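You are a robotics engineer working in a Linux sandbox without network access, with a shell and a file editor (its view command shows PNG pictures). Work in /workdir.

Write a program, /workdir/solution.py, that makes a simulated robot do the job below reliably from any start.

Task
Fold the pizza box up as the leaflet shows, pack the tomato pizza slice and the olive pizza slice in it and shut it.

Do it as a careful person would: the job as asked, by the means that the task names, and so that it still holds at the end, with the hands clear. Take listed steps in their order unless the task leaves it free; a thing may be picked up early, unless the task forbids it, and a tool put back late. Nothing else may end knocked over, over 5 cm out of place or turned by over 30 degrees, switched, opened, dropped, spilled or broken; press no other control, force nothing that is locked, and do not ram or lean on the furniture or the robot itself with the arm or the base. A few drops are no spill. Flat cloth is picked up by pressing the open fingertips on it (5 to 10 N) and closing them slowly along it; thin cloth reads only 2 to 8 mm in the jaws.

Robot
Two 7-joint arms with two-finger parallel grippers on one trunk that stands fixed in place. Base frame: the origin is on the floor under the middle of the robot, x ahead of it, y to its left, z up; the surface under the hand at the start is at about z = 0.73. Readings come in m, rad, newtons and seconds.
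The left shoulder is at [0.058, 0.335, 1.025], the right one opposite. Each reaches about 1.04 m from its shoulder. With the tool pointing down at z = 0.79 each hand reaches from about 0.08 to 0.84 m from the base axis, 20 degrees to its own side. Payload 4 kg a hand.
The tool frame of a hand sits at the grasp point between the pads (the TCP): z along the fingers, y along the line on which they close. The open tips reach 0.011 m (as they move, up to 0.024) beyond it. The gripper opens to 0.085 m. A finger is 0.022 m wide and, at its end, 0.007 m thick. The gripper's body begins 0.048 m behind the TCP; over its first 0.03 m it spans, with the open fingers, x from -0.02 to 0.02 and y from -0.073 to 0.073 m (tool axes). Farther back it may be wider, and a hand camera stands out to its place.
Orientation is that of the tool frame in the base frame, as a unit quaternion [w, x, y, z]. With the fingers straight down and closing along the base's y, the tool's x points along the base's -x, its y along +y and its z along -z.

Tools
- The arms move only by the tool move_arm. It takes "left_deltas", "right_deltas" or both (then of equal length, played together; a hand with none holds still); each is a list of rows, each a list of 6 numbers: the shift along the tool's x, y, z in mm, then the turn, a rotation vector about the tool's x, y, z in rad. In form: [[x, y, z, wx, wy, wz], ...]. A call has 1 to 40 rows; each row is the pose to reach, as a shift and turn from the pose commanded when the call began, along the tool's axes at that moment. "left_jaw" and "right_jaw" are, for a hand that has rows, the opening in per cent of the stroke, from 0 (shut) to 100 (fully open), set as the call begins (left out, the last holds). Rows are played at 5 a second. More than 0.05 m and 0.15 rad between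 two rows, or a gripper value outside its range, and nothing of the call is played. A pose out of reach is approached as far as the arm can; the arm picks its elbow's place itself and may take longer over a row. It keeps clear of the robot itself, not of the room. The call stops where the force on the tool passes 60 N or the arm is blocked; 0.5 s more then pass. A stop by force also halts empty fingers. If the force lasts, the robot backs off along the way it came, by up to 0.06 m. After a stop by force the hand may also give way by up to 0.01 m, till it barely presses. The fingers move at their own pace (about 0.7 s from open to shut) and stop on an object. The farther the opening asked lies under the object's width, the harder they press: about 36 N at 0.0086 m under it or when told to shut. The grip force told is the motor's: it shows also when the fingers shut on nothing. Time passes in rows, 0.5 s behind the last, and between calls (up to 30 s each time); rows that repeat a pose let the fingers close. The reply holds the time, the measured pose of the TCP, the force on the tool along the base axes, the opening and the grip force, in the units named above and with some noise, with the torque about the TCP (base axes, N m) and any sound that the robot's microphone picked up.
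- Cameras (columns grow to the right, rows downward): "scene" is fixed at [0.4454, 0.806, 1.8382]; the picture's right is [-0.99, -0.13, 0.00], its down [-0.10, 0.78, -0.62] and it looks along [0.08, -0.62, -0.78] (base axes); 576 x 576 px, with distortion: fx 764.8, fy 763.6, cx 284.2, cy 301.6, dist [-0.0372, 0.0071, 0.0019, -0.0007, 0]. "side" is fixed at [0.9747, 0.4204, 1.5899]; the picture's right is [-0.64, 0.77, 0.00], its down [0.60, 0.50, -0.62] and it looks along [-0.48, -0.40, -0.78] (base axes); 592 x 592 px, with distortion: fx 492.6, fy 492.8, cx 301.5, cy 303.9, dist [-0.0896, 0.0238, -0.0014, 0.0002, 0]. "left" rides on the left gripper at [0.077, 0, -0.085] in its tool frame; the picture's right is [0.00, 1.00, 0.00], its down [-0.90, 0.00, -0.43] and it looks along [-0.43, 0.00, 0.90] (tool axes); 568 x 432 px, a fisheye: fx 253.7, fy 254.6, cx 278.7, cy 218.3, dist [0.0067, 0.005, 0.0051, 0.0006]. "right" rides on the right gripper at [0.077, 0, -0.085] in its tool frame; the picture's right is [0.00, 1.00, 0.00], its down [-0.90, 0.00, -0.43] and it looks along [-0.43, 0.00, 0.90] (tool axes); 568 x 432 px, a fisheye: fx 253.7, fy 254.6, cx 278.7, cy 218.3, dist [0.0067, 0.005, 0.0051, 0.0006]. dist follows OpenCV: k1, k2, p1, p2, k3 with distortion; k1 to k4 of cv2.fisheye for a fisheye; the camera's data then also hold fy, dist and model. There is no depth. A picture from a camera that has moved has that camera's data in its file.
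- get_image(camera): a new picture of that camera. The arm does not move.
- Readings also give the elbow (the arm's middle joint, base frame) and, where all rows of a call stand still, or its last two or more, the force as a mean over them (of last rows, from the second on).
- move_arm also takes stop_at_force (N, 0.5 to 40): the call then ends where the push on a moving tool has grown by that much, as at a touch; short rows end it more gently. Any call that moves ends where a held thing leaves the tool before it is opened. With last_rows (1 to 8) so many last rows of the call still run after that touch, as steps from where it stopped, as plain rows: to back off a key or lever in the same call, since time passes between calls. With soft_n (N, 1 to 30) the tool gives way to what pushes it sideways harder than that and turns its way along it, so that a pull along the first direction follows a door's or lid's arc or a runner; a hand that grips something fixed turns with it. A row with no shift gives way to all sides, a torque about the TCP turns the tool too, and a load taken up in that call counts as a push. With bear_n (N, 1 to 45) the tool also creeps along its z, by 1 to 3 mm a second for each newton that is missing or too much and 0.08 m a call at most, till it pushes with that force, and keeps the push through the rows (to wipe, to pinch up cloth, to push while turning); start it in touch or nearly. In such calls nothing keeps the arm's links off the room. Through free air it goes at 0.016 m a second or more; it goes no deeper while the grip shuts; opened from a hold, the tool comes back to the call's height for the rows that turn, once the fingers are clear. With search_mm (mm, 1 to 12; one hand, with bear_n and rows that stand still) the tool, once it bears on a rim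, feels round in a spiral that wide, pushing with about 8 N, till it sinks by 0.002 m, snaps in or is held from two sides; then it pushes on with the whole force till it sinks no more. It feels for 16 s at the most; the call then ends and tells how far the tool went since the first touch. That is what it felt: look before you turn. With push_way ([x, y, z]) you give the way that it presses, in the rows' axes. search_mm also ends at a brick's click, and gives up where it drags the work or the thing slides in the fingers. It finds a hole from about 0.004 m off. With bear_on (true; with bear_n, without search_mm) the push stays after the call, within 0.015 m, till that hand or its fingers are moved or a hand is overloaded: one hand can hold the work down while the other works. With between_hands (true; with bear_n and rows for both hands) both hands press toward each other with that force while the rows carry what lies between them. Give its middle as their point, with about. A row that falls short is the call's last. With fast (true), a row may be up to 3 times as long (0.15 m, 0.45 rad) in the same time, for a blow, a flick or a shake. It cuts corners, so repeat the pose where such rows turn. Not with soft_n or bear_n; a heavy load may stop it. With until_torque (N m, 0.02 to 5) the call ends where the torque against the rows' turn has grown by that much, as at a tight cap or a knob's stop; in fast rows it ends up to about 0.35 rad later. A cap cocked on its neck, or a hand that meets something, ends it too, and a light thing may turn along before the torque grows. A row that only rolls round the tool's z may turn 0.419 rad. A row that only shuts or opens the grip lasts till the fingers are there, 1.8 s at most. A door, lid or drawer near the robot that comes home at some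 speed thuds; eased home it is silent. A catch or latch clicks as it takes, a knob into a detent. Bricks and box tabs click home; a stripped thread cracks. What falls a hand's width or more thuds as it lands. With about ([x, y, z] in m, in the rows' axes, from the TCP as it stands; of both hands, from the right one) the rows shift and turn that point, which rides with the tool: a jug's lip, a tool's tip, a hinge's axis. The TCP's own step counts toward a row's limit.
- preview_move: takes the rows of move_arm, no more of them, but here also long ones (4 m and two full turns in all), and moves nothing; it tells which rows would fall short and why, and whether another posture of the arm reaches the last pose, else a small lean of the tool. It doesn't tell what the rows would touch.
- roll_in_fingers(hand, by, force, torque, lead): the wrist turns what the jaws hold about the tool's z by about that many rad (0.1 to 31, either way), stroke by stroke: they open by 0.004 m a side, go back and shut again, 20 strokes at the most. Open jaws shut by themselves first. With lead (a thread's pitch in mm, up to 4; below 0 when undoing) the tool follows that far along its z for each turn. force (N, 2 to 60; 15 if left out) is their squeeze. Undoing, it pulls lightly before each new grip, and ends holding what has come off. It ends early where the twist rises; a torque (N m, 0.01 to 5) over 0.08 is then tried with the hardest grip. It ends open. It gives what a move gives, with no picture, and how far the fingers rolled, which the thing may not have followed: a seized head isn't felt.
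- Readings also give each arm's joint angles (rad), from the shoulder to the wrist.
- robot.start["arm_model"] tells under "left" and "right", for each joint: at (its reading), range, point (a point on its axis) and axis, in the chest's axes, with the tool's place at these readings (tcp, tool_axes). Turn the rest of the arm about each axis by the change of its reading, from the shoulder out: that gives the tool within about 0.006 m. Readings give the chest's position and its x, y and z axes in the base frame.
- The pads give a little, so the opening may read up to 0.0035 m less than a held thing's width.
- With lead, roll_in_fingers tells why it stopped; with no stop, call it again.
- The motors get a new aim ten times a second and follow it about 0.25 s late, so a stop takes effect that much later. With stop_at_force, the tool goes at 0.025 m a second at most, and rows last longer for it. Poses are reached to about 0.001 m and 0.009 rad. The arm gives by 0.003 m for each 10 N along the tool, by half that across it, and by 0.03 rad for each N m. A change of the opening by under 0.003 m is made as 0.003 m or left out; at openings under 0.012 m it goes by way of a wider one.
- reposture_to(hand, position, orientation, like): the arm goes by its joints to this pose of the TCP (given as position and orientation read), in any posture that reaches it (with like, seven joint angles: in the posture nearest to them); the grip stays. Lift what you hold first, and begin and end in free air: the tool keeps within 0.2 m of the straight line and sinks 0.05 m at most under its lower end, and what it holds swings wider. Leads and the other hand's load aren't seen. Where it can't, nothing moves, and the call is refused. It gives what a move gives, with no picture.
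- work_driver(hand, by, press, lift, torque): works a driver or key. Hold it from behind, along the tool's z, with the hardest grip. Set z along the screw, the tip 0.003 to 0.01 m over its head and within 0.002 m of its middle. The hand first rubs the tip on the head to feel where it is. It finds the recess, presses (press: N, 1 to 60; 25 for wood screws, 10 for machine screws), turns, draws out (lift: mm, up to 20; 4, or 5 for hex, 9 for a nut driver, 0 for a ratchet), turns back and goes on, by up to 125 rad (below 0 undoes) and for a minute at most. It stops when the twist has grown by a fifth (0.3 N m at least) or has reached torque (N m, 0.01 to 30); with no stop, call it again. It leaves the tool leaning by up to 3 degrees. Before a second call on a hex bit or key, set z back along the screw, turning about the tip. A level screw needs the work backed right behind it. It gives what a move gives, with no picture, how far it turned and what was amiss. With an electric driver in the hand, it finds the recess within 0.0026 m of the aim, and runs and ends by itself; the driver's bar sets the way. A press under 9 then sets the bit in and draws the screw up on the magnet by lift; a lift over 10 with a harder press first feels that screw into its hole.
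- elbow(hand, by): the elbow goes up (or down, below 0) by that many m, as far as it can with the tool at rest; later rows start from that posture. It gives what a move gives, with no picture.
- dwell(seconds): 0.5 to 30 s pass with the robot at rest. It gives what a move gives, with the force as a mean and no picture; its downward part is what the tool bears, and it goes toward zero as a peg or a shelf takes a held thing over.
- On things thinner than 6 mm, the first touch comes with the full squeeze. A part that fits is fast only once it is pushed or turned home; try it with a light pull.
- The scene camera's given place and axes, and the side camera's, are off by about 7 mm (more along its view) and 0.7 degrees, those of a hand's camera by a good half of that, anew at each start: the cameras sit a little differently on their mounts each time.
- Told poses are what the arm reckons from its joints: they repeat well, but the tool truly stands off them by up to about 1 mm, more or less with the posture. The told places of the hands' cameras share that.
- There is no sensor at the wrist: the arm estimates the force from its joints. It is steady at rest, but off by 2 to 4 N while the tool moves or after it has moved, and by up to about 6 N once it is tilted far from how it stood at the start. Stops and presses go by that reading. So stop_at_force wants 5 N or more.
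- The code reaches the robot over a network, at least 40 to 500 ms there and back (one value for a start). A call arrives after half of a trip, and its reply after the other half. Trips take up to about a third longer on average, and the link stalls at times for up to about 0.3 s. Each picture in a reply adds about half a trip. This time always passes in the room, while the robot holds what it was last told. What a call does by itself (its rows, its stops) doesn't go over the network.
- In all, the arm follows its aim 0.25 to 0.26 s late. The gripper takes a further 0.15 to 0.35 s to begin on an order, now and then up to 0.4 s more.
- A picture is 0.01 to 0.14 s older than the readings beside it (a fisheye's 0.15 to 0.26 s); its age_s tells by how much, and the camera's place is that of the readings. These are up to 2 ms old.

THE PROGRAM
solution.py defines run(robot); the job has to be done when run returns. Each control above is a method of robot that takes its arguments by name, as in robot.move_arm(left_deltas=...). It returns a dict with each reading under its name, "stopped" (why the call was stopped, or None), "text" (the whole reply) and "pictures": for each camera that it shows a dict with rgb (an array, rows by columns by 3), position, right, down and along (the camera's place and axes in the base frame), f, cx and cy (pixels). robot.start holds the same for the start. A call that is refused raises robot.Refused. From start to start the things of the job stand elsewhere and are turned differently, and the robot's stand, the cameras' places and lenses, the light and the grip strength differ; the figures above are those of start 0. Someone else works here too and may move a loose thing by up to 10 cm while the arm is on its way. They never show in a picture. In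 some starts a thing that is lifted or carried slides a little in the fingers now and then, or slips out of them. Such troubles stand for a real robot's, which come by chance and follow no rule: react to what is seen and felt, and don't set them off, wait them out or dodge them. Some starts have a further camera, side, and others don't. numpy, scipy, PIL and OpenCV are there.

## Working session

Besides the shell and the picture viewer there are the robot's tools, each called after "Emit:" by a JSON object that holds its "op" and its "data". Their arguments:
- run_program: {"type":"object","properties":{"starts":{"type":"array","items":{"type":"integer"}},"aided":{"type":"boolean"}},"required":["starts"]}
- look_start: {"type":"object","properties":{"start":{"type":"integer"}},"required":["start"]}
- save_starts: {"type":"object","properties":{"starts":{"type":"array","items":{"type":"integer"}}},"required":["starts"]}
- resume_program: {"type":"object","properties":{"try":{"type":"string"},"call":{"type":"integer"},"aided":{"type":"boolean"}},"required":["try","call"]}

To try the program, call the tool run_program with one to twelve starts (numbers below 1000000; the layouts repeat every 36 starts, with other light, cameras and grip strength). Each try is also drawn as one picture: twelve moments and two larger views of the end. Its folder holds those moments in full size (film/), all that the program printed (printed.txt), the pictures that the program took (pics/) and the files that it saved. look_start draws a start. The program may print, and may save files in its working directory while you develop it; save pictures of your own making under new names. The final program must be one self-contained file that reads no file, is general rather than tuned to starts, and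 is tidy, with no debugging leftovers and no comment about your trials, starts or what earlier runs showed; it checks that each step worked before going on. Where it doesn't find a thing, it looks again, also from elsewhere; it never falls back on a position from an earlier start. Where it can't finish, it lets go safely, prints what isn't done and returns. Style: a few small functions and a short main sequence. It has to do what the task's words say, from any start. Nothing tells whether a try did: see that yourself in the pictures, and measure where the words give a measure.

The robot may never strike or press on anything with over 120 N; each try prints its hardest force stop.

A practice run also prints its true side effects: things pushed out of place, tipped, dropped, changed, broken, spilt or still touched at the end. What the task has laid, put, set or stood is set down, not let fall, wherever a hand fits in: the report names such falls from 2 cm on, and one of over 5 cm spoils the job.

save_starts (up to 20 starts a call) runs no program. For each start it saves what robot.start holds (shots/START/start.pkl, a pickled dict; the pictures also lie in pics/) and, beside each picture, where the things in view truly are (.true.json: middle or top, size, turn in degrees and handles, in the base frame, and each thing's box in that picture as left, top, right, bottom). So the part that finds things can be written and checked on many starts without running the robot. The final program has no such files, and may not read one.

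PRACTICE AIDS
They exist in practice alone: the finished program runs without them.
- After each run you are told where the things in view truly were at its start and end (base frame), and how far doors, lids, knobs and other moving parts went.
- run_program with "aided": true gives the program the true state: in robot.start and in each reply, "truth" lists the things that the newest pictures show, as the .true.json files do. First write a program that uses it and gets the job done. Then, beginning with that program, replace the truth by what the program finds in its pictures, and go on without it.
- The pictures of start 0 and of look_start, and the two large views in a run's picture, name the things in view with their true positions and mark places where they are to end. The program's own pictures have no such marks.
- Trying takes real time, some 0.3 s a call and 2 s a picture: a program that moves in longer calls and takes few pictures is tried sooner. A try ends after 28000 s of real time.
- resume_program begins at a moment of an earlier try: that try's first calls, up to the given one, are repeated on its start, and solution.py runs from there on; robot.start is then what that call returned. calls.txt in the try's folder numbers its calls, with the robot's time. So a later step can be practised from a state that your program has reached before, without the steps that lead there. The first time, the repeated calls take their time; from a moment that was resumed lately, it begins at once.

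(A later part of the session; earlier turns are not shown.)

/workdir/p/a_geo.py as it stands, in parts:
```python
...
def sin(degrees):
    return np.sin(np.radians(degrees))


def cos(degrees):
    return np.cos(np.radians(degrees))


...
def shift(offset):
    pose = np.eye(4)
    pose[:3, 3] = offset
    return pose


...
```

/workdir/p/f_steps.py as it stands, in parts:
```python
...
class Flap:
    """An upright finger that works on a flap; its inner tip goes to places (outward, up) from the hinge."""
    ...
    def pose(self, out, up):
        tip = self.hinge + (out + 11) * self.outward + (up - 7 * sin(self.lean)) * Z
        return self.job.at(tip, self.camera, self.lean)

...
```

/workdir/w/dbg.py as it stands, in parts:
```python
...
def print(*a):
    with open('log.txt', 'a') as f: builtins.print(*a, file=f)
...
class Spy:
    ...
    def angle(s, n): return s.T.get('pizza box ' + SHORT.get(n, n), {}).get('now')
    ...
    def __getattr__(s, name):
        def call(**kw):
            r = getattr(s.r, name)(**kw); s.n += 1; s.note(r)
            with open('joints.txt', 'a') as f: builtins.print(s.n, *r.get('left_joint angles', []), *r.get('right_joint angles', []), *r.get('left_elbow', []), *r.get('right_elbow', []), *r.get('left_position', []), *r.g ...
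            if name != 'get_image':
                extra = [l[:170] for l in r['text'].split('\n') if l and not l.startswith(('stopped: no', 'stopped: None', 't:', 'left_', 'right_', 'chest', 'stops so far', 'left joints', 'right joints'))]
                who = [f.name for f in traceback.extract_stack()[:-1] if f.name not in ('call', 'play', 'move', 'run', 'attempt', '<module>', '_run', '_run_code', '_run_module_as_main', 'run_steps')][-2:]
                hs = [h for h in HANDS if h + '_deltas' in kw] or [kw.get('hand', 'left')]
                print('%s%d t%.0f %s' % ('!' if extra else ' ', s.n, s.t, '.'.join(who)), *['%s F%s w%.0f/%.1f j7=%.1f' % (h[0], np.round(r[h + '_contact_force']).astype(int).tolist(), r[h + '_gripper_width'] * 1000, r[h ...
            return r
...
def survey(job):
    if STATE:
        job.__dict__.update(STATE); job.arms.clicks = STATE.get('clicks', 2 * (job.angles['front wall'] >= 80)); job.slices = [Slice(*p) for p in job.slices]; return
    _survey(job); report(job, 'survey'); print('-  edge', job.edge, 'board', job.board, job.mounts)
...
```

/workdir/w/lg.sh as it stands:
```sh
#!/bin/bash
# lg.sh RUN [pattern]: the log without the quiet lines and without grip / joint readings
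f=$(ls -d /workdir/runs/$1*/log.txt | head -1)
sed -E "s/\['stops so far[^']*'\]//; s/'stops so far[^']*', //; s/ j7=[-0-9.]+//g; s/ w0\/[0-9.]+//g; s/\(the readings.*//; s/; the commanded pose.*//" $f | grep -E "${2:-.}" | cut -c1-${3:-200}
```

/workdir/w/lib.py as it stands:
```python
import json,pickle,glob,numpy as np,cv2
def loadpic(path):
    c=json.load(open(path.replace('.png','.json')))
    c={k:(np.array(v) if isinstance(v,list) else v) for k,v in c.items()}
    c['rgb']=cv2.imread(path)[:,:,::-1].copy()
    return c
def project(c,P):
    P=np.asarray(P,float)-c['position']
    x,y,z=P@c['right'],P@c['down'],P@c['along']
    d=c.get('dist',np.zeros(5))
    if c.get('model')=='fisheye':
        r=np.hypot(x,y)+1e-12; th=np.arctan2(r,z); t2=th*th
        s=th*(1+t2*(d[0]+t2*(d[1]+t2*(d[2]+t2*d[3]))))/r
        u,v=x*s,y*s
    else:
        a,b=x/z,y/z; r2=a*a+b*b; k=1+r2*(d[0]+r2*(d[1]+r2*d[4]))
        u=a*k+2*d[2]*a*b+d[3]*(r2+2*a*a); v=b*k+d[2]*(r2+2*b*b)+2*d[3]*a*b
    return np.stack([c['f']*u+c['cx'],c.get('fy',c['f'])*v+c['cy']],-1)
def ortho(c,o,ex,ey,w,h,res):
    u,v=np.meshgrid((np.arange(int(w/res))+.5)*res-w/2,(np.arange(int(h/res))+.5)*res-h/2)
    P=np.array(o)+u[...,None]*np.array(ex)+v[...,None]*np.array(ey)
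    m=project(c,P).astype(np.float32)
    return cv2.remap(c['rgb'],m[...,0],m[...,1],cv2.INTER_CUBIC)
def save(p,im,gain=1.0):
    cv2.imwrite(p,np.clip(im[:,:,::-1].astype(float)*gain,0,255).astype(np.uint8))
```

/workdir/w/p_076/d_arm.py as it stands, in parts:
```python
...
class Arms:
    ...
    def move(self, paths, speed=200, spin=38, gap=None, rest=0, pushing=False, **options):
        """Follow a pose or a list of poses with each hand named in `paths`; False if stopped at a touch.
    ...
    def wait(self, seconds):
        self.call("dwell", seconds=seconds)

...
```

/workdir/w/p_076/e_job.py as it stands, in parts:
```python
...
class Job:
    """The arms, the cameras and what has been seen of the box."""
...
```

View /workdir/w/a.png

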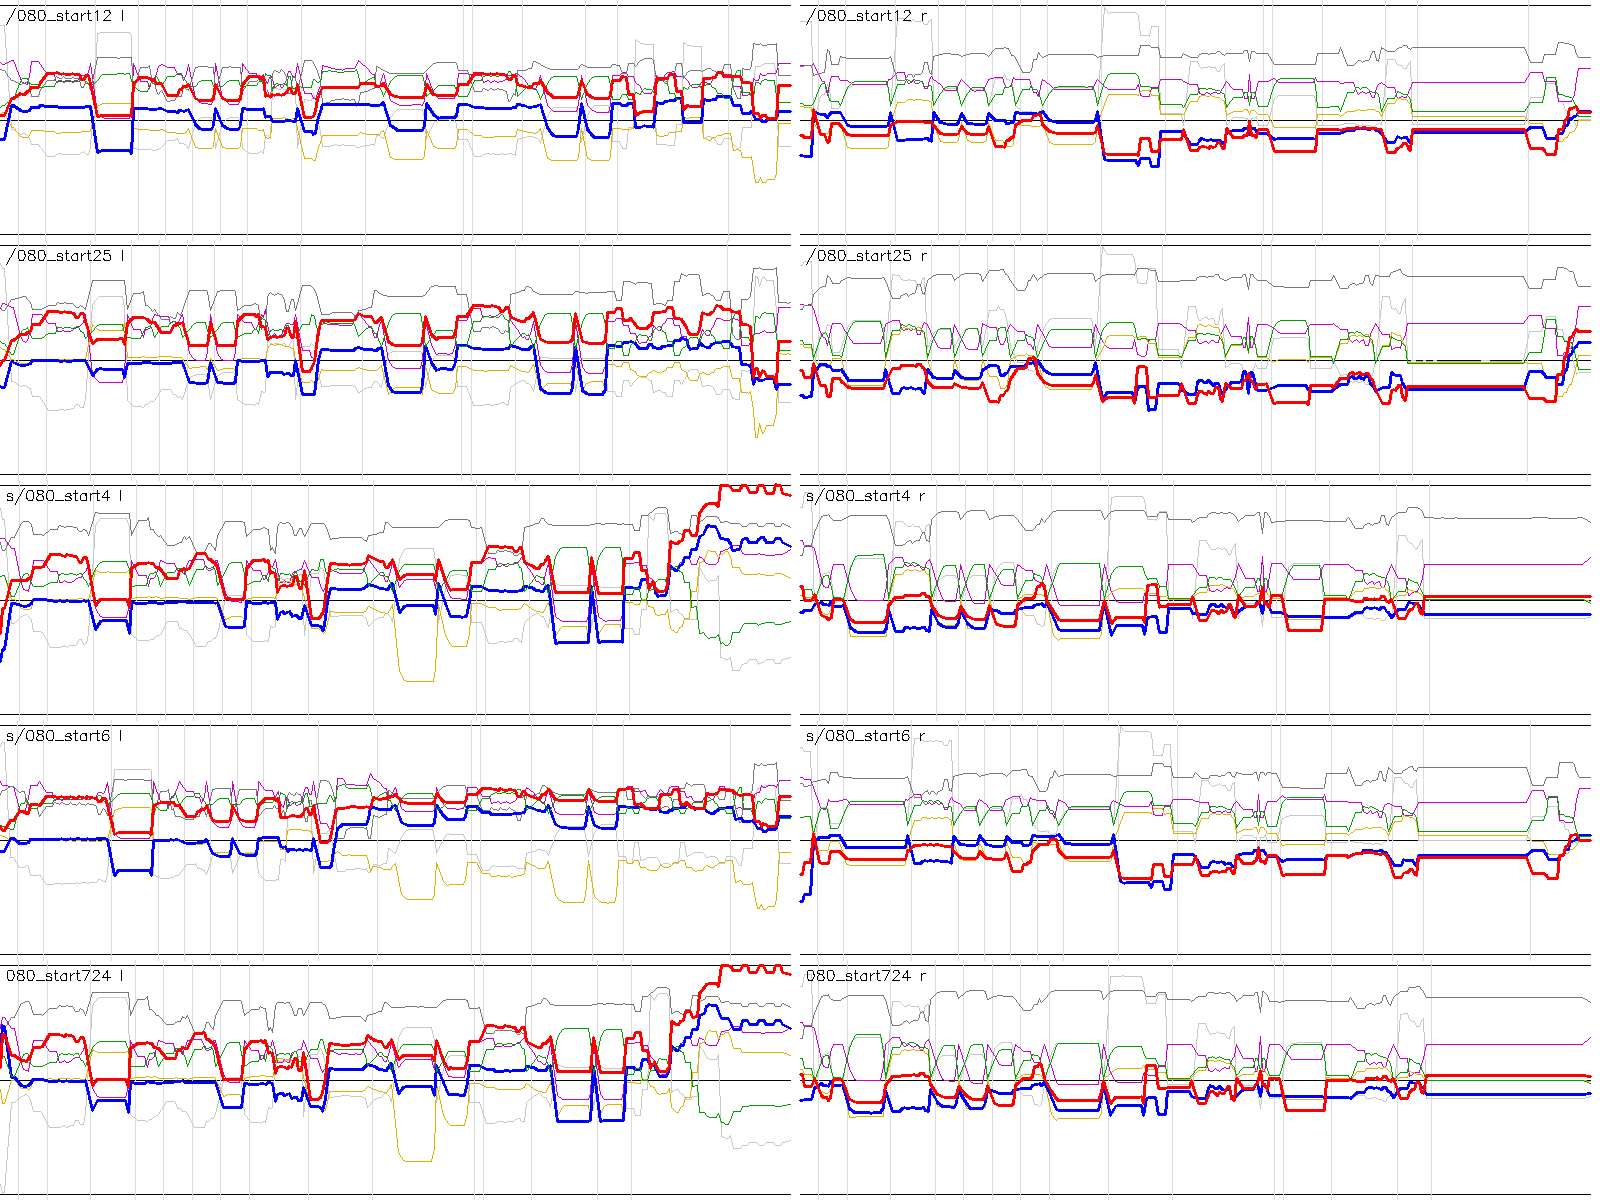

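```bash
cd /workdir; python3 - <<'E'
import numpy as np,re
np.set_printoptions(precision=2,suppress=True,linewidth=200)
d='runs/080_start4'
log={int(m[1]):m[2] for m in re.finditer(r'^[ !](\d+) t\d+ (\S+)',open(d+'/log.txt').read(),re.M)}
for l in open(d+'/joints.txt'):
    v=np.array(l.split(),float)
    if len(v)==27 and (262<v[0]<304 or v[0]<10) and int(v[0]) in log: print(int(v[0]),log[int(v[0])].ljust(20),v[1:8],'elbow',v[15:18],'tcp',v[21:24])
E
cat w/lay.py | head -20; python3 - <<'E'
import json,glob,numpy as np
for s in range(36):
    T={}
    for f in glob.glob(f'/workdir/shots/{s}/pics/*.true.json'):
        t=json.load(open(f))
        for x in (t['things'] if isinstance(t,dict) else t): T[x['name']]=x
    b=T.get('serving board'); 
    if b:
        c=np.array(b['centre'][:2])*1000; print(s,c.round(),round(b['yaw']),round(np.linalg.norm(c-(58,335))),end=' | ')
E
```

```text
1 survey.survey        [-0.9   0.64 -1.65  1.53  0.64  1.65  2.44] elbow [0.2  0.53 1.37] tcp [0.44 0.32 1.09]
2 survey_from.reposture [-0.22  0.66 -1.33  1.31  0.64  1.63  2.14] elbow [0.31 0.4  1.36] tcp [0.47 0.13 1.07]
3 survey_from.reposture [-0.23  0.66 -1.33  1.31  0.64  1.63  2.14] elbow [0.31 0.4  1.36] tcp [0.47 0.13 1.07]
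6 survey_from.reposture [ 0.52  0.1  -0.1   1.67  0.01  1.38 -0.62] elbow [0.1  0.32 1.44] tcp [0.35 0.13 1.07]
7 survey_from.reposture [ 0.52  0.1  -0.1   1.67  0.01  1.38 -0.62] elbow [0.1  0.32 1.44] tcp [0.35 0.13 1.07]
265 slices_seen.lift     [ 1.12  0.16  0.34  2.02 -0.07  0.98 -0.75] elbow [0.1  0.27 1.44] tcp [0.28 0.09 0.95]
266 slices_seen.travel   [ 1.27  0.31  0.3   1.84 -0.11  1.   -0.93] elbow [0.1  0.21 1.42] tcp [ 0.26 -0.01  0.95]
268 slices_seen.lift     [ 1.27  0.31  0.29  1.84 -0.11  1.   -0.93] elbow [0.1  0.21 1.42] tcp [ 0.26 -0.01  0.95]
269 slices_seen.travel   [ 0.79 -0.03  0.55  2.25  0.01  0.92 -0.25] elbow [0.06 0.34 1.45] tcp [0.3  0.27 0.94]
271 slices_seen.lift     [ 0.8  -0.03  0.55  2.25  0.02  0.92 -0.26] elbow [0.06 0.34 1.45] tcp [0.3  0.27 0.95]
272 slices_seen.travel   [ 0.31  0.26  0.41  2.29 -0.18  0.62  2.29] elbow [0.17 0.3  1.43] tcp [0.34 0.34 0.86]
274 pick.travel          [ 0.49  0.27  0.41  2.39 -0.2   0.52  2.13] elbow [0.16 0.28 1.43] tcp [0.32 0.29 0.85]
275 pack.pick            [ 0.31  0.48  0.2   2.45 -0.38  0.24  2.3 ] elbow [0.25 0.28 1.4 ] tcp [0.32 0.29 0.78]
276 pack.pick            [ 0.23  0.56  0.1   2.47 -0.41  0.13  2.32] elbow [0.28 0.28 1.38] tcp [0.32 0.29 0.76]
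277 pack.pick            [ 0.24  0.54  0.11  2.47 -0.4   0.15  2.32] elbow [0.27 0.28 1.39] tcp [0.31 0.29 0.77]
278 grip_slice.grip      [ 0.24  0.54  0.12  2.47 -0.4   0.15  2.31] elbow [0.27 0.28 1.39] tcp [0.31 0.29 0.77]
279 grip_slice.grip      [ 0.24  0.54  0.12  2.47 -0.4   0.15  2.31] elbow [0.27 0.28 1.39] tcp [0.31 0.29 0.77]
280 pick.lift            [ 0.41  0.33  0.31  2.42 -0.25  0.42  2.18] elbow [0.19 0.28 1.42] tcp [0.32 0.29 0.82]
281 put.travel           [ 1.56  0.8   0.9   1.78 -0.76  0.96 -0.33] elbow [0.07 0.03 1.31] tcp [ 0.31 -0.06  0.82]
283 pack.put             [ 1.49  0.9   0.79  1.82 -0.86  0.82 -0.25] elbow [0.09 0.   1.28] tcp [ 0.31 -0.06  0.76]
284 put.grip             [ 1.49  0.9   0.79  1.81 -0.86  0.82 -0.26] elbow [0.09 0.   1.28] tcp [ 0.31 -0.06  0.76]
285 put.lift             [ 1.56  0.77  0.91  1.77 -0.73  0.98 -0.35] elbow [0.07 0.03 1.32] tcp [ 0.31 -0.06  0.83]
286 slices_seen.lift     [ 1.58  0.74  0.95  1.75 -0.7   1.02 -0.38] elbow [0.06 0.04 1.33] tcp [ 0.31 -0.06  0.85]
287 slices_seen.travel   [ 1.85  0.47  1.14  1.87 -0.48  1.11 -0.53] elbow [0.02 0.14 1.4 ] tcp [ 0.26 -0.01  0.95]
289 slices_seen.lift     [ 1.84  0.48  1.14  1.86 -0.48  1.11 -0.53] elbow [0.01 0.14 1.4 ] tcp [ 0.26 -0.01  0.94]
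290 slices_seen.travel   [ 1.72 -0.19  1.35  2.26  0.23  0.93 -0.51] elbow [0.08 0.4  1.44] tcp [0.3  0.27 0.94]
292 slices_seen.lift     [ 1.72 -0.18  1.35  2.26  0.23  0.94 -0.51] elbow [0.08 0.4  1.44] tcp [0.3  0.27 0.94]
293 slices_seen.travel   [ 2.31 -0.89  1.7   2.1   0.99  1.16  0.88] elbow [0.29 0.56 1.29] tcp [0.41 0.3  0.86]
295 pick.travel          [ 2.47 -0.87  1.75  2.16  1.02  1.09  0.69] elbow [0.32 0.52 1.3 ] tcp [0.39 0.25 0.85]
296 pack.pick            [ 2.56 -0.98  1.93  2.21  1.23  0.97  0.56] elbow [0.36 0.51 1.26] tcp [0.39 0.25 0.78]
297 pack.pick            [ 2.58 -1.02  1.99  2.23  1.31  0.94  0.5 ] elbow [0.37 0.51 1.25] tcp [0.39 0.25 0.76]
298 pack.pick            [ 2.57 -1.01  1.96  2.23  1.29  0.95  0.52] elbow [0.36 0.51 1.25] tcp [0.39 0.25 0.77]
299 grip_slice.grip      [ 2.57 -1.01  1.97  2.23  1.3   0.94  0.52] elbow [0.37 0.51 1.25] tcp [0.39 0.25 0.77]
300 grip_slice.grip      [ 2.57 -1.01  1.97  2.23  1.3   0.95  0.52] elbow [0.36 0.51 1.25] tcp [0.39 0.25 0.77]
301 pick.lift            [ 2.49 -0.91  1.81  2.19  1.1   1.03  0.64] elbow [0.33 0.52 1.29] tcp [0.39 0.25 0.82]
302 put.travel           [ 3.06 -1.15  1.64  2.08  1.22  1.31 -1.53] elbow [0.44 0.35 1.2 ] tcp [0.33 0.06 0.82]
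303 put.travel           [ 3.06 -1.14  1.64  2.08  1.22  1.3  -1.54] elbow [0.44 0.35 1.21] tcp [0.33 0.06 0.82]
import sys,json,glob; sys.path.insert(0,'w')
from lib import *
OUT=[(0,-202.5),(86,-202.5),(91,-147),(91,-149),(132,-149),(143,-129),(143,129),(132,149),(87.3,150),(131,200),(131,305),(87.3,322),(82,328),(71,372),(0,372)]
OUT=np.array(OUT+[(-x,y) for x,y in OUT[::-1]])/1000
def truth(s):
    T={}
    for f in glob.glob(f'shots/{s}/pics/*.true.json'):
        t=json.load(open(f))
        for x in (t['things'] if isinstance(t,dict) else t): T[x['name']]=x
    return T
def R2(a): a=np.radians(a); return np.array([[np.cos(a),-np.sin(a)],[np.sin(a),np.cos(a)]])
if __name__=='__main__':
  tiles=[]
  for s in range(36):
    T=truth(s); c=loadpic(f'shots/{s}/pics/000_side.png')
    res=0.005; o=np.array([0.55,-0.2,0.73])
    im=np.ascontiguousarray(np.clip(ortho(c,o,[0,-1,0],[-1,0,0],1.4,0.9,res)*1.6,0,255).astype(np.uint8)[:,:,::-1])
    px=lambda P:np.int32(np.c_[(-(P[:,1]-o[1])+0.7)/res,(-(P[:,0]-o[0])+0.45)/res])
    b=T['pizza box']; cv2.polylines(im,[px(OUT@R2(b['yaw']).T+b['centre'][:2])],True,(0,0,255))
    txt=f"{s} box {b['centre'][:2]} {b['yaw']}"
0 [548. 232.] -11 501 | 1 [526. 261.] 25 474 | 2 [508. 179.] -158 476 | 4 [355. 270.] -26 304 | 5 [471. 149.] -165 453 | 6 [588.  81.] 118 588 | 7 [362. 200.] 78 333 | 8 [513. 187.] 24 478 | 9 [464. 181.] 105 434 | 11 [596. 238.] 168 547 | 12 [566. 135.] -52 546 | 13 [452. 265.] 44 400 | 14 [456. 133.] -11 446 | 15 [423. 230.] 167 380 | 16 [414. 256.] -133 365 | 17 [587. 310.] -84 530 | 18 [583. 136.] 32 561 | 19 [445. 122.] -141 442 | 20 [466. 203.] -45 429 | 21 [589. 130.] -105 569 | 22 [349. 254.] -70 302 | 23 [493. 203.] 30 455 | 24 [514.  73.] 22 526 | 25 [359. 147.] 107 355 | 26 [394. 200.] -112 362 | 27 [411.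 273.] 91 358 | 28 [437.  73.] -33 461 | 29 [472. 301.] 171 415 | 30 [482. 207.] -147 443 | 31 [341. 241.] -104 298 | 32 [436. 222.] -8 395 | 33 [489. 207.] 37 450 | 34 [403. 111.] 64 411 | 35 [458. 195.] 32 424 | 
```

```bash
cd /workdir; for s in 727 729; do echo == $s; cat runs/078_start$s/printed.txt; sed -n '100,150p' runs/078_start$s/calls.txt | sed 's/move_arm/m/; s/get_image/IMG/; s/ s / /' | tr '\n' ';'; echo; done; grep -h "rise.go.*fwall" runs/0[5-8]*/log.txt | sed -E 's/.*l F(\[[^]]*\]) w[^ ]* j7=[^ ]* /\1 /' | cut -c1-70 | sort -t= -k2 -n | awk '{printf "%s | ", $0} END {print ""}' | cut -c1-6000
```

```text
== 727
the front wall: the edge does not come up
the front wall: the edge does not come up
the front wall: the edge does not come up
Stopped: the front wall did not work. Not done: the front wall, the inner wall, the back wall, the front's lock, the near wing, the far wing, the flap, packing the slices, shutting the lid.
100 221.4 m;101 230.1 dwell;102 232.0 m;103 233.3 m;104 235.4 m;105 235.5 IMG;106 235.8 IMG;107 238.3 m;108 238.5 IMG;109 240.2 m;110 241.9 m;111 243.3 m;112 245.0 m;113 246.4 m;114 249.0 m;115 250.7 m;116 252.8 m;117 255.9 m;118 258.5 m;119 259.9 m;120 262.6 m;121 263.7 m;122 265.2 m;123 268.9 m;124 273.7 m;125 282.4 dwell;126 286.5 m;127 287.8 m;128 291.5 m;129 291.7 IMG;130 292.0 IMG;131 295.1 m;132 295.3 IMG;133 297.5 m;134 299.1 m;135 300.5 m;136 302.2 m;137 303.4 m;138 306.1 m;139 307.8 m;140 309.2 m;141 312.3 m;142 314.2 m;143 315.8 m;144 316.7 m;145 319.4 m;146 320.7 m;147 322.4 m;148 323.3 m;149 324.2 m;150 326.9 m;
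== 729
the front wall: the edge does not come up
the front wall: the edge does not come up
the front wall: the edge does not come up
Stopped: the front wall did not work. Not done: the front wall, the inner wall, the back wall, the front's lock, the near wing, the far wing, the flap, packing the slices, shutting the lid.
100 218.7 m;101 220.3 m;102 222.9 m;103 227.4 m;104 236.1 dwell;105 237.9 m;106 239.2 m;107 241.1 m;108 241.2 IMG;109 241.5 IMG;110 244.1 m;111 244.2 IMG;112 246.0 m;113 247.7 m;114 248.9 m;115 250.6 m;116 252.6 m;117 255.8 m;118 257.4 m;119 258.7 m;120 261.8 m;121 263.8 m;122 265.5 m;123 268.1 m;124 269.2 m;125 270.9 m;126 271.7 m;127 275.5 m;128 280.4 m;129 289.1 dwell;130 293.2 m;131 294.4 m;132 298.1 m;133 298.2 IMG;134 298.5 IMG;135 301.5 m;136 301.6 IMG;137 303.6 m;138 305.2 m;139 306.5 m;140 308.2 m;141 309.4 m;142 311.9 m;143 313.6 m;144 314.8 m;145 318.0 m;146 319.9 m;147 321.5 m;148 322.4 m;149 325.0 m;150 326.3 m;
[2, 0, -1] fwall=3 wtop=7 fside=89  | [0, 4, 2] fwall=7 wtop=19 iwall=18  | [1, 1, 1] fwall=21 wtop=32 iwall=19  | [0, 2, 0] fwall=22 wtop=32 iwall=19  | [0, 4, -3] fwall=22 wtop=32 iwall=15  | [2, 3, -1] fwall=22 wtop=23 iwall=27  | [-1, 2, 0] fwall=23 wtop=29 iwall=19  | [0, 3, 0] fwall=23 wtop=32 iwall=15  | [1, 2, 0] fwall=23 wtop=32 iwall=16  | [1, 2, 1] fwall=23 wtop=31 iwall=17  | [1, 3, 1] fwall=23 wtop=30 iwall=18  | [1, 4, 1] fwall=23 wtop=31 iwall=16  | [2, 1, 0] fwall=23 wtop=29 iwall=18  | [2, 2, -2] fwall=23 wtop=30 iwall=15  | [-1, 2, 0] fwall=24 wtop=28 iwall=18  | [-1, 3, 0] fwall=24 wtop=29 iwall=18  | [-1, 3, 1] fwall=24 wtop=29 iwall=15  | [-1, 4, 2] fwall=24 wtop=27 iwall=19 box[505, -298, 731, 180, 0]  | [-1, 5, -1] fwall=24 wtop=29 iwall=16  | [-3, 3, 1] fwall=24 wtop=29 iwall=18 box[410, -272, 731, 176, 0]  |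 [0, 1, -1] fwall=24 wtop=27 iwall=21  | [0, 2, 0] fwall=24 wtop=26 iwall=21  | [0, 2, 0] fwall=24 wtop=27 iwall=17  | [0, 2, 0] fwall=24 wtop=27 iwall=20  | [0, 2, 0] fwall=24 wtop=30 iwall=15  | [0, 3, 1] fwall=24 wtop=30 iwall=17  | [0, 3, 2] fwall=24 wtop=29 iwall=16  | [0, 4, -2] fwall=24 wtop=25 iwall=22  | [0, 4, -2] fwall=24 wtop=29 iwall=15  | [0, 4, 0] fwall=24 wtop=30 iwall=16  | [0, 4, 0] fwall=24 wtop=31 iwall=15  | [1, 2, 0] fwall=24 wtop=28 iwall=17  | [1, 2, 1] fwall=24 wtop=30 iwall=16 fside=88  | [1, 2, 2] fwall=24 wtop=28 iwall=19 fside=88  | [1, 3, 1] fwall=24 wtop=25 iwall=23  | [1, 3, 1] fwall=24 wtop=26 iwall=21  | [2, 4, -1] fwall=24 wtop=28 iwall=18  | [3, 2, -1] fwall=24 wtop=31 iwall=14  | [-1, 2, 1] fwall=25 wtop=28 iwall=16 nside=89 fside=88  | [-2, 2, -1] fwall=25 wtop=27 iwall=18  | [0, 2, 0] fwall=25 wtop=29 iwall=15  | [0, 2, 1] fwall=25 wtop=28 iwall=16  | [0, 2, 2] fwall=25 wtop=28 iwall=16  | [0, 3, 2] fwall=25 wtop=28 iwall=14  | [0, 4, 1] fwall=25 wtop=28 iwall=14  | [1, 1, -1] fwall=25 wtop=26 iwall=21  | [1, 2, 0] fwall=25 wtop=27 iwall=16  | [1, 2, 0] fwall=25 wtop=30 iwall=15  | [1, 2, 2] fwall=25 wtop=28 iwall=17  | [-1, 0, -1] fwall=26 wtop=21 iwall=23  | [-1, 2, 0] fwall=26 wtop=28 iwall=16  | [-1, 4, 2] fwall=26 wtop=28 iwall=16  | [-2, 2, 0] fwall=26 wtop=28 iwall=14  | [0, 1, 1] fwall=26 wtop=27 iwall=15  | [1, 4, 1] fwall=26 wtop=27 iwall=15  | [1, 5, 0] fwall=26 wtop=26 iwall=15  | [0, 2, 0] fwall=33 wtop=24 iwall=11  | [1, 1, 0] fwall=33 wtop=22 iwall=13  | [1, 2, 1] fwall=36 wtop=21 iwall=11  | [0, 3, 1] fwall=40 iwall=16  | 
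```

```bash
cd /workdir; cat > solution.py <<'E'
def run(robot):
    t = robot.start["truth"]
    t = t['things'] if isinstance(t, dict) else t
    print({x['name'][10:]: x.get('now') for x in t if 'wall' in x['name'] or 'side' in x['name']})
    print([x['centre'] for x in t if x['name'] == 'pizza box'], robot.start['left_position'], robot.start['left_contact_force'])
E
```

```text
(no output)
```

Emit:
{"op": "resume_program", "data": {"try": "078_start729", "call": 127, "aided": true}}

```text
start 729: the program ran to its end; ended at 276 s after 0 calls; force stops 0; side effects: pizza box is still touched; picture: runs/081_start729/film.png
truly, at the start (base frame, m): pizza box middle [0.397, -0.149, 0.731], turned 167.0 degrees; tomato pizza slice middle [0.475, 0.139, 0.75], turned -167.0 degrees; pizza box inside top [0.397, -0.15, 0.732], turned 167.0 degrees; olive pizza slice middle [0.453, 0.222, 0.75], turned -162.0 degrees; pizza box left back ear middle [0.484, -0.292, 0.731], turned to 0.0 degrees (shut 90.0, open 0.0); serving board middle [0.464, 0.181, 0.736], turned 105.0 degrees; pizza box left side middle [0.511, -0.175, 0.731], turned to 0.0 degrees (shut 90.0, open 0.0); pizza box back wall middle [0.37, -0.267, 0.731], turned to -0.0 degrees (shut 90.0, open 0.0); bottle pump middle [0.551, 0.47, 0.796], turned 0.0 degrees; pizza box leaflet middle [0.738, -0.269, 0.863], turned -107.0 degrees; pizza box left lid wing middle [0.448, -0.409, 0.731], turned to 0.0 degrees (shut 90.0, open 0.0); pizza box left front ear middle [0.538, -0.057, 0.731], turned to -0.0 degrees (shut 90.0, open 0.0); pizza box lid middle [0.344, -0.381, 0.731], turned to 0.0 degrees (shut 90.0, open 0.0); pizza box front wall middle [0.424, -0.031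, 0.731], turned to -0.0 degrees (shut 90.0, open 0.0); pizza box inner wall middle [0.437, 0.023, 0.731], turned to -0.0 degrees (shut 90.0, open 0.0); pizza box right back ear middle [0.256, -0.24, 0.731], turned to 0.0 degrees (shut 90.0, open 0.0)
truly, at the end (base frame, m): pizza box middle [0.403, -0.189, 0.731], turned 178.0 degrees; tomato pizza slice middle [0.475, 0.139, 0.75], turned -167.0 degrees; pizza box inside top [0.403, -0.191, 0.732], turned 178.0 degrees; olive pizza slice middle [0.453, 0.222, 0.75], turned -162.0 degrees; pizza box back wall middle [0.399, -0.31, 0.731], turned to 0.3 degrees (shut 90.0, open 0.0); pizza box right back ear middle [0.336, -0.278, 0.757], turned to 93.5 degrees (shut 90.0, open 0.0); pizza box left back ear middle [0.464, -0.282, 0.757], turned to 93.3 degrees (shut 90.0, open 0.0); pizza box inner wall middle [0.409, -0.013, 0.74], turned to 11.3 degrees (shut 90.0, open 0.0); pizza box wall top middle [0.408, -0.04, 0.733], turned to -0.1 degrees (shut 90.0, open 0.0); pizza box front wall middle [0.407, -0.069, 0.732], turned to 2.5 degrees (shut 90.0, open 0.0); pizza box right side middle [0.312, -0.186, 0.757], turned to 89.7 degrees (shut 90.0, open 0.0); pizza box left side middle [0.495, -0.193, 0.757], turned to 88.8 degrees (shut 90.0, open 0.0); pizza box left front ear middle [0.469, -0.101, 0.757], turned to 91.9 degrees (shut 90.0, open 0.0); pizza box right front ear middle [0.344, -0.097, 0.757], turned to 94.8 degrees (shut 90.0, open 0.0); pizza box lid middle [0.394, -0.427, 0.731], turned to -0.3 degrees (shut 90.0, open 0.0); pizza box right lid wing middle [0.286, -0.427, 0.731], turned to 0.2 degrees (shut 90.0, open 0.0)
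truly, parts that move: pizza box left back ear turns from 90 (shut) to 0 (open) degrees: 0 at the start, -26.3 to 157.6 on the way, 93.3 at the end; pizza box left side turns from 90 (shut) to 0 (open) degrees: 0 at the start, 0 to 148.5 on the way, 88.8 at the end; pizza box back wall turns from 90 (shut) to 0 (open) degrees: -0 at the start, -0.2 to 0.3 on the way, 0.3 at the end; pizza box left lid wing turns from 90 (shut) to 0 (open) degrees: 0 at the start, 0 to 0.4 on the way, 0.4 at the end; pizza box left front ear turns from 90 (shut) to 0 (open) degrees: -0 at the start, -26.4 to 156 on the way, 91.9 at the end; pizza box lid turns from 90 (shut) to 0 (open) degrees: 0 at the start, -0.3 to 0.1 on the way, -0.3 at the end; pizza box front wall turns from 90 (shut) to 0 (open) degrees: -0 at the start, -0.1 to 2.5 on the way, 2.5 at the end; pizza box inner wall turns from 90 (shut) to 0 (open) degrees: -0 at the start, -0 to 11.3 on the way, 11.3 at the end
{'inside': None, 'back wall': 0.3, 'inner wall': 11.3, 'wall top': -0.1, 'front wall': 2.5, 'right side': 89.7, 'left side': 88.8}
[[0.403, -0.189, 0.731]] [0.4086, -0.0178, 0.8242] [-1.0, -1.1, -0.3]
```

Emit:
{"op": "resume_program", "data": {"try": "078_start727", "call": 123, "aided": true}}

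```text
start 727: the program ran to its end; ended at 269 s after 0 calls; force stops 0; side effects: pizza box is still touched; pizza box inner is still touched; picture: runs/082_start727/film.png
truly, at the start (base frame, m): pizza box middle [0.388, -0.208, 0.731], turned -180.0 degrees; tomato pizza slice middle [0.353, 0.158, 0.75], turned 166.0 degrees; pizza box inside top [0.388, -0.209, 0.732], turned -180.0 degrees; olive pizza slice middle [0.371, 0.242, 0.75], turned 171.0 degrees; pizza box leaflet middle [0.662, -0.217, 0.863], turned -87.0 degrees; pizza box left side middle [0.505, -0.207, 0.731], turned to 0.0 degrees (shut 90.0, open 0.0); pizza box left back ear middle [0.506, -0.327, 0.731], turned to 0.0 degrees (shut 90.0, open 0.0); pizza box back wall middle [0.389, -0.329, 0.731], turned to -0.0 degrees (shut 90.0, open 0.0); pizza box left front ear middle [0.504, -0.086, 0.731], turned to -0.0 degrees (shut 90.0, open 0.0); serving board middle [0.362, 0.2, 0.736], turned 78.0 degrees; pizza box front wall middle [0.387, -0.087, 0.731], turned to -0.0 degrees (shut 90.0, open 0.0); bottle pump middle [0.501, 0.52, 0.796], turned 0.0 degrees; pizza box wall top middle [0.387, -0.059, 0.731], turned to -0.0 degrees (shut 90.0, open 0.0); pizza box left lid wing middle [0.498, -0.449, 0.731], turned to 0.0 degrees (shut 90.0, open 0.0); pizza box right side middle [0.271, -0.209, 0.731], turned to 0.0 degrees (shut 90.0, open 0.0); pizza box inner wall middle [0.387, -0.031, 0.731], turned to -0.0 degrees (shut 90.0, open 0.0)
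truly, at the end (base frame, m): pizza box middle [0.36, -0.17, 0.731], turned 176.0 degrees; tomato pizza slice middle [0.353, 0.158, 0.75], turned 166.0 degrees; pizza box inside top [0.36, -0.171, 0.732], turned 176.0 degrees; olive pizza slice middle [0.371, 0.242, 0.75], turned 171.0 degrees; pizza box inner wall middle [0.371, -0.016, 0.78], turned to 15.7 degrees (shut 90.0, open 0.0); pizza box back wall middle [0.352, -0.291, 0.731], turned to 0.3 degrees (shut 90.0, open 0.0); pizza box right back ear middle [0.29, -0.256, 0.757], turned to 93.0 degrees (shut 90.0, open 0.0); pizza box left back ear middle [0.417, -0.265, 0.757], turned to 93.0 degrees (shut 90.0, open 0.0); pizza box wall top middle [0.37, -0.027, 0.754], turned to 29.7 degrees (shut 90.0, open 0.0); pizza box front wall middle [0.368, -0.052, 0.741], turned to 23.6 degrees (shut 90.0, open 0.0); pizza box right side middle [0.269, -0.164, 0.757], turned to 89.7 degrees (shut 90.0, open 0.0); pizza box left side middle [0.451, -0.177, 0.757], turned to 89.8 degrees (shut 90.0, open 0.0); pizza box left front ear middle [0.428, -0.084, 0.757], turned to 93.5 degrees (shut 90.0, open 0.0); pizza box right front ear middle [0.304, -0.079, 0.757], turned to 100.4 degrees (shut 90.0, open 0.0); pizza box lid middle [0.344, -0.407, 0.731], turned to -0.3 degrees (shut 90.0, open 0.0); pizza box right lid wing middle [0.235, -0.404, 0.731], turned to 0.2 degrees (shut 90.0, open 0.0)
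truly, parts that move: pizza box left side turns from 90 (shut) to 0 (open) degrees: 0 at the start, 0 to 149.9 on the way, 89.8 at the end; pizza box left back ear turns from 90 (shut) to 0 (open) degrees: 0 at the start, -27.7 to 157.1 on the way, 93 at the end; pizza box back wall turns from 90 (shut) to 0 (open) degrees: -0 at the start, -0.1 to 0.4 on the way, 0.3 at the end; pizza box left front ear turns from 90 (shut) to 0 (open) degrees: -0 at the start, -27.7 to 158.4 on the way, 93.5 at the end; pizza box front wall turns from 90 (shut) to 0 (open) degrees: -0 at the start, -0.1 to 23.6 on the way, 23.6 at the end; pizza box wall top turns from 90 (shut) to 0 (open) degrees: -0 at the start, -0 to 29.7 on the way, 29.7 at the end; pizza box left lid wing turns from 90 (shut) to 0 (open) degrees: 0 at the start, 0 to 0.4 on the way, 0.4 at the end; pizza box right side turns from 90 (shut) to 0 (open) degrees: 0 at the start, 0 to 149.7 on the way, 89.7 at the end
{'inside': None, 'inner wall': 15.7, 'back wall': 0.3, 'wall top': 29.7, 'front wall': 23.6, 'right side': 89.7, 'left side': 89.8}
[[0.36, -0.17, 0.731]] [0.373, 0.0042, 0.8254] [-0.9, 4.9, -1.1]
```

```bash
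cd /workdir; cp w/exp.py w/exp_nudge.py; cat > w/exp.py <<'E'

def probe(job):
    f = Flap(job, "left", (0, -94.6), -Y, 107.9, 90)
    p0 = f.pose(98.9, -3); a0 = job.arms.aim["left"].copy()
    for group in ((1, 2, 3.5), (5.5, 7.5), (10, 13), (16,), (20,), (24,), (28,), (33,), (38, 44)):
        path = [shift((f.pose(107.9 * cos(a) - 9, 0.95 * 107.9 * sin(a) - 0.5) - p0)[:3, 3]) @ a0 for a in group]
        job.arms.move({"left": path}, 50, pushing=True)
        print('#', group, [job.robot.angle(n) for n in ("front wall", "wall top", "inner wall")])
def run(robot):
    global STATE
    spy = Spy(robot); job = Job(spy); STATE = STATES[0][4]; survey(job); probe(job)
E
python3 w/mk.py exp 079_start729:108
```

```text
(no output)
```

Emit:
{"op": "resume_program", "data": {"try": "078_start729", "call": 126, "aided": true}}

```text
start 729: the program ran to its end; ended at 281 s after 9 calls; force stops 0; side effects: pizza box is still touched; pizza box inner is still touched; picture: runs/083_start729/film.png
truly, at the start (base frame, m): pizza box middle [0.397, -0.149, 0.731], turned 167.0 degrees; tomato pizza slice middle [0.475, 0.139, 0.75], turned -167.0 degrees; pizza box inside top [0.397, -0.15, 0.732], turned 167.0 degrees; olive pizza slice middle [0.453, 0.222, 0.75], turned -162.0 degrees; pizza box left back ear middle [0.484, -0.292, 0.731], turned to 0.0 degrees (shut 90.0, open 0.0); serving board middle [0.464, 0.181, 0.736], turned 105.0 degrees; pizza box left side middle [0.511, -0.175, 0.731], turned to 0.0 degrees (shut 90.0, open 0.0); pizza box back wall middle [0.37, -0.267, 0.731], turned to -0.0 degrees (shut 90.0, open 0.0); bottle pump middle [0.551, 0.47, 0.796], turned 0.0 degrees; pizza box leaflet middle [0.738,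 -0.269, 0.863], turned -107.0 degrees; pizza box left lid wing middle [0.448, -0.409, 0.731], turned to 0.0 degrees (shut 90.0, open 0.0); pizza box left front ear middle [0.538, -0.057, 0.731], turned to -0.0 degrees (shut 90.0, open 0.0); pizza box lid middle [0.344, -0.381, 0.731], turned to 0.0 degrees (shut 90.0, open 0.0); pizza box front wall middle [0.424, -0.031, 0.731], turned to -0.0 degrees (shut 90.0, open 0.0); pizza box inner wall middle [0.437, 0.023, 0.731], turned to -0.0 degrees (shut 90.0, open 0.0); pizza box right back ear middle [0.256, -0.24, 0.731], turned to 0.0 degrees (shut 90.0, open 0.0)
truly, at the end (base frame, m): pizza box middle [0.403, -0.19, 0.731], turned 178.0 degrees; tomato pizza slice middle [0.475, 0.139, 0.75], turned -167.0 degrees; pizza box inside top [0.403, -0.191, 0.732], turned 178.0 degrees; olive pizza slice middle [0.453, 0.222, 0.75], turned -162.0 degrees; pizza box inner wall middle [0.409, -0.036, 0.779], turned to 30.7 degrees (shut 90.0, open 0.0); pizza box back wall middle [0.399, -0.31, 0.731], turned to 0.3 degrees (shut 90.0, open 0.0); pizza box right back ear middle [0.336, -0.278, 0.757], turned to 93.5 degrees (shut 90.0, open 0.0); pizza box left back ear middle [0.464, -0.282, 0.757], turned to 93.3 degrees (shut 90.0, open 0.0); pizza box wall top middle [0.408, -0.045, 0.753], turned to 17.9 degrees (shut 90.0, open 0.0); pizza box front wall middle [0.407, -0.071, 0.741], turned to 23.4 degrees (shut 90.0, open 0.0); pizza box right side middle [0.312, -0.186, 0.757], turned to 89.7 degrees (shut 90.0, open 0.0); pizza box left side middle [0.495, -0.193, 0.757], turned to 88.8 degrees (shut 90.0, open 0.0); pizza box right front ear middle [0.344, -0.098, 0.757], turned to 94.8 degrees (shut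 90.0, open 0.0); pizza box left front ear middle [0.469, -0.101, 0.757], turned to 91.9 degrees (shut 90.0, open 0.0); pizza box lid middle [0.395, -0.427, 0.731], turned to -0.3 degrees (shut 90.0, open 0.0); pizza box right lid wing middle [0.286, -0.427, 0.731], turned to 0.2 degrees (shut 90.0, open 0.0)
truly, parts that move: pizza box left back ear turns from 90 (shut) to 0 (open) degrees: 0 at the start, -26.3 to 157.6 on the way, 93.3 at the end; pizza box left side turns from 90 (shut) to 0 (open) degrees: 0 at the start, 0 to 148.5 on the way, 88.8 at the end; pizza box back wall turns from 90 (shut) to 0 (open) degrees: -0 at the start, -0.2 to 0.3 on the way, 0.3 at the end; pizza box left lid wing turns from 90 (shut) to 0 (open) degrees: 0 at the start, 0 to 0.4 on the way, 0.4 at the end; pizza box left front ear turns from 90 (shut) to 0 (open) degrees: -0 at the start, -26.4 to 156 on the way, 91.9 at the end; pizza box lid turns from 90 (shut) to 0 (open) degrees: 0 at the start, -0.3 to 0.1 on the way, -0.3 at the end; pizza box front wall turns from 90 (shut) to 0 (open) degrees: -0 at the start, -0.1 to 23.4 on the way, 23.4 at the end; pizza box inner wall turns from 90 (shut) to 0 (open) degrees: -0 at the start, -0 to 30.7 on the way, 30.7 at the end
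```

```bash
cd /workdir; w/lg.sh 083
```

```text
 1 t273 probe l F[-2, 13, -1] nside=90 nbear=94 nfear=95 fside=89 fbear=93 ffear=92 box[403, -189, 731, 178, 0] tomato[475, 139, 750, 193, 0] olive[453, 222, 750, 198, 0] board[464, 181, 736, 105, 0] 
# (1, 2, 3.5) [-0.0, 2.4, 2.5]
 2 t274 probe l F[1, 11, 1] wtop=6 iwall=7 
# (5.5, 7.5) [-0.0, 6.4, 6.8]
 3 t275 probe l F[1, 12, 4] wtop=13 iwall=14 
# (10, 13) [-0.1, 12.7, 13.7]
 4 t276 probe l F[2, 9, 1] iwall=18 
# (16,) [-0.1, 15.1, 17.8]
 5 t277 probe l F[-1, 5, 0] wtop=16 iwall=27 
# (20,) [-0.0, 16.1, 26.7]
 6 t278 probe l F[2, 2, -1] fwall=4 
# (24,) [3.5, 16.4, 27.9]
 7 t279 probe l F[1, 2, 1] fwall=7 iwall=30 
# (28,) [6.9, 17.0, 29.5]
 8 t280 probe l F[1, 2, 0] fwall=12 
# (33,) [11.9, 17.4, 30.3]
 9 t281 probe l F[0, 0, 1] fwall=23 
# (38, 44) [23.4, 17.9, 30.6]
```

```bash
cd /workdir; cat > w/exp.py <<'E'

def probe(job):
    f = Flap(job, "left", (0, -94.6), -Y, 107.9, 90)
    p0 = f.pose(98.9, -3); a0 = job.arms.aim["left"].copy()
    first = [(107.9 * cos(a) - 9, 0.95 * 107.9 * sin(a) - 0.5) for a in (1, 2, 3.5, 5.5, 7.5, 10, 13, 16)]
    groups = [first] + [[(r * cos(a), r * sin(a))] for r, a in ((98, 21), (96, 27), (93, 35), (89, 44), (85, 55), (82, 70), (79, 88), (74, 108))] + [[(-38, 63)], [(-39.4, 52), (-36, 42)]]
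    for group in groups + [[(-39.4, 52), (-38, 63), (-23, 70), (3, 79), (28, 77), (75, 80), (80, 120)]]:
        if len(group) == 7: job.arms.wait(8)
        path = [shift((f.pose(*p) - p0)[:3, 3]) @ a0 for p in group]
        job.arms.move({"left": path}, 50, pushing=True)
        print('#', np.round(group[-1]), [round(job.robot.angle(n)) for n in ("front wall", "wall top", "inner wall")], np.round(job.arms.reading["left_contact_force"]))
def run(robot):
    global STATE
    spy = Spy(robot); job = Job(spy); STATE = min(STATES, key=lambda s: abs(s[4]['place'][0] - 1000 * robot.start['left_position'][0]))[4]; survey(job); probe(job)
E
python3 w/mk.py exp 079_start729:108 079_start727:107
```

```text
(no output)
```

Emit:
{"op": "resume_program", "data": {"try": "078_start729", "call": 126, "aided": true}}

```text
start 729: the program ran to its end; ended at 299 s after 13 calls; force stops 0; side effects: pizza box is still touched; picture: runs/084_start729/film.png
truly, at the start (base frame, m): pizza box middle [0.397, -0.149, 0.731], turned 167.0 degrees; tomato pizza slice middle [0.475, 0.139, 0.75], turned -167.0 degrees; pizza box inside top [0.397, -0.15, 0.732], turned 167.0 degrees; olive pizza slice middle [0.453, 0.222, 0.75], turned -162.0 degrees; pizza box left back ear middle [0.484, -0.292, 0.731], turned to 0.0 degrees (shut 90.0, open 0.0); serving board middle [0.464, 0.181, 0.736], turned 105.0 degrees; pizza box left side middle [0.511, -0.175, 0.731], turned to 0.0 degrees (shut 90.0, open 0.0); pizza box back wall middle [0.37, -0.267, 0.731], turned to -0.0 degrees (shut 90.0, open 0.0); bottle pump middle [0.551, 0.47, 0.796], turned 0.0 degrees; pizza box leaflet middle [0.738, -0.269, 0.863], turned -107.0 degrees; pizza box left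 lid wing middle [0.448, -0.409, 0.731], turned to 0.0 degrees (shut 90.0, open 0.0); pizza box left front ear middle [0.538, -0.057, 0.731], turned to -0.0 degrees (shut 90.0, open 0.0); pizza box lid middle [0.344, -0.381, 0.731], turned to 0.0 degrees (shut 90.0, open 0.0); pizza box front wall middle [0.424, -0.031, 0.731], turned to -0.0 degrees (shut 90.0, open 0.0); pizza box inner wall middle [0.437, 0.023, 0.731], turned to -0.0 degrees (shut 90.0, open 0.0); pizza box right back ear middle [0.256, -0.24, 0.731], turned to 0.0 degrees (shut 90.0, open 0.0)
truly, at the end (base frame, m): pizza box middle [0.403, -0.189, 0.731], turned 178.0 degrees; tomato pizza slice middle [0.475, 0.139, 0.75], turned -167.0 degrees; pizza box inside top [0.403, -0.19, 0.732], turned 178.0 degrees; olive pizza slice middle [0.453, 0.222, 0.75], turned -162.0 degrees; pizza box back wall middle [0.399, -0.31, 0.731], turned to 0.3 degrees (shut 90.0, open 0.0); pizza box right back ear middle [0.337, -0.277, 0.757], turned to 93.5 degrees (shut 90.0, open 0.0); pizza box left back ear middle [0.464, -0.282, 0.757], turned to 93.3 degrees (shut 90.0, open 0.0); pizza box right side middle [0.312, -0.186, 0.757], turned to 89.7 degrees (shut 90.0, open 0.0); pizza box left side middle [0.495, -0.192, 0.757], turned to 88.8 degrees (shut 90.0, open 0.0); pizza box inner wall middle [0.409, -0.021, 0.762], turned to 33.3 degrees (shut 90.0, open 0.0); pizza box wall top middle [0.409, -0.041, 0.743], turned to -0.7 degrees (shut 90.0, open 0.0); pizza box front wall middle [0.408, -0.069, 0.737], turned to 12.7 degrees (shut 90.0, open 0.0); pizza box right front ear middle [0.345, -0.097, 0.757], turned to 94.7 degrees (shut 90.0, open 0.0); pizza box left front ear middle [0.469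, -0.1, 0.757], turned to 91.9 degrees (shut 90.0, open 0.0); pizza box lid middle [0.395, -0.427, 0.731], turned to -0.3 degrees (shut 90.0, open 0.0); pizza box right lid wing middle [0.286, -0.426, 0.731], turned to 0.2 degrees (shut 90.0, open 0.0)
truly, parts that move: pizza box left back ear turns from 90 (shut) to 0 (open) degrees: 0 at the start, 0 to 93.3 on the way, 93.3 at the end; pizza box left side turns from 90 (shut) to 0 (open) degrees: 0 at the start, 0 to 88.8 on the way, 88.8 at the end; pizza box back wall turns from 90 (shut) to 0 (open) degrees: -0 at the start, -0 to 0.3 on the way, 0.3 at the end; pizza box left lid wing turns from 90 (shut) to 0 (open) degrees: 0 at the start, 0 to 0 on the way, 0 at the end; pizza box left front ear turns from 90 (shut) to 0 (open) degrees: -0 at the start, -0 to 91.9 on the way, 91.9 at the end; pizza box lid turns from 90 (shut) to 0 (open) degrees: 0 at the start, -0.3 to 0 on the way, -0.3 at the end; pizza box front wall turns from 90 (shut) to 0 (open) degrees: -0 at the start, -0.1 to 32.9 on the way, 12.7 at the end; pizza box inner wall turns from 90 (shut) to 0 (open) degrees: -0 at the start, -0 to 68.6 on the way, 33.3 at the end
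```

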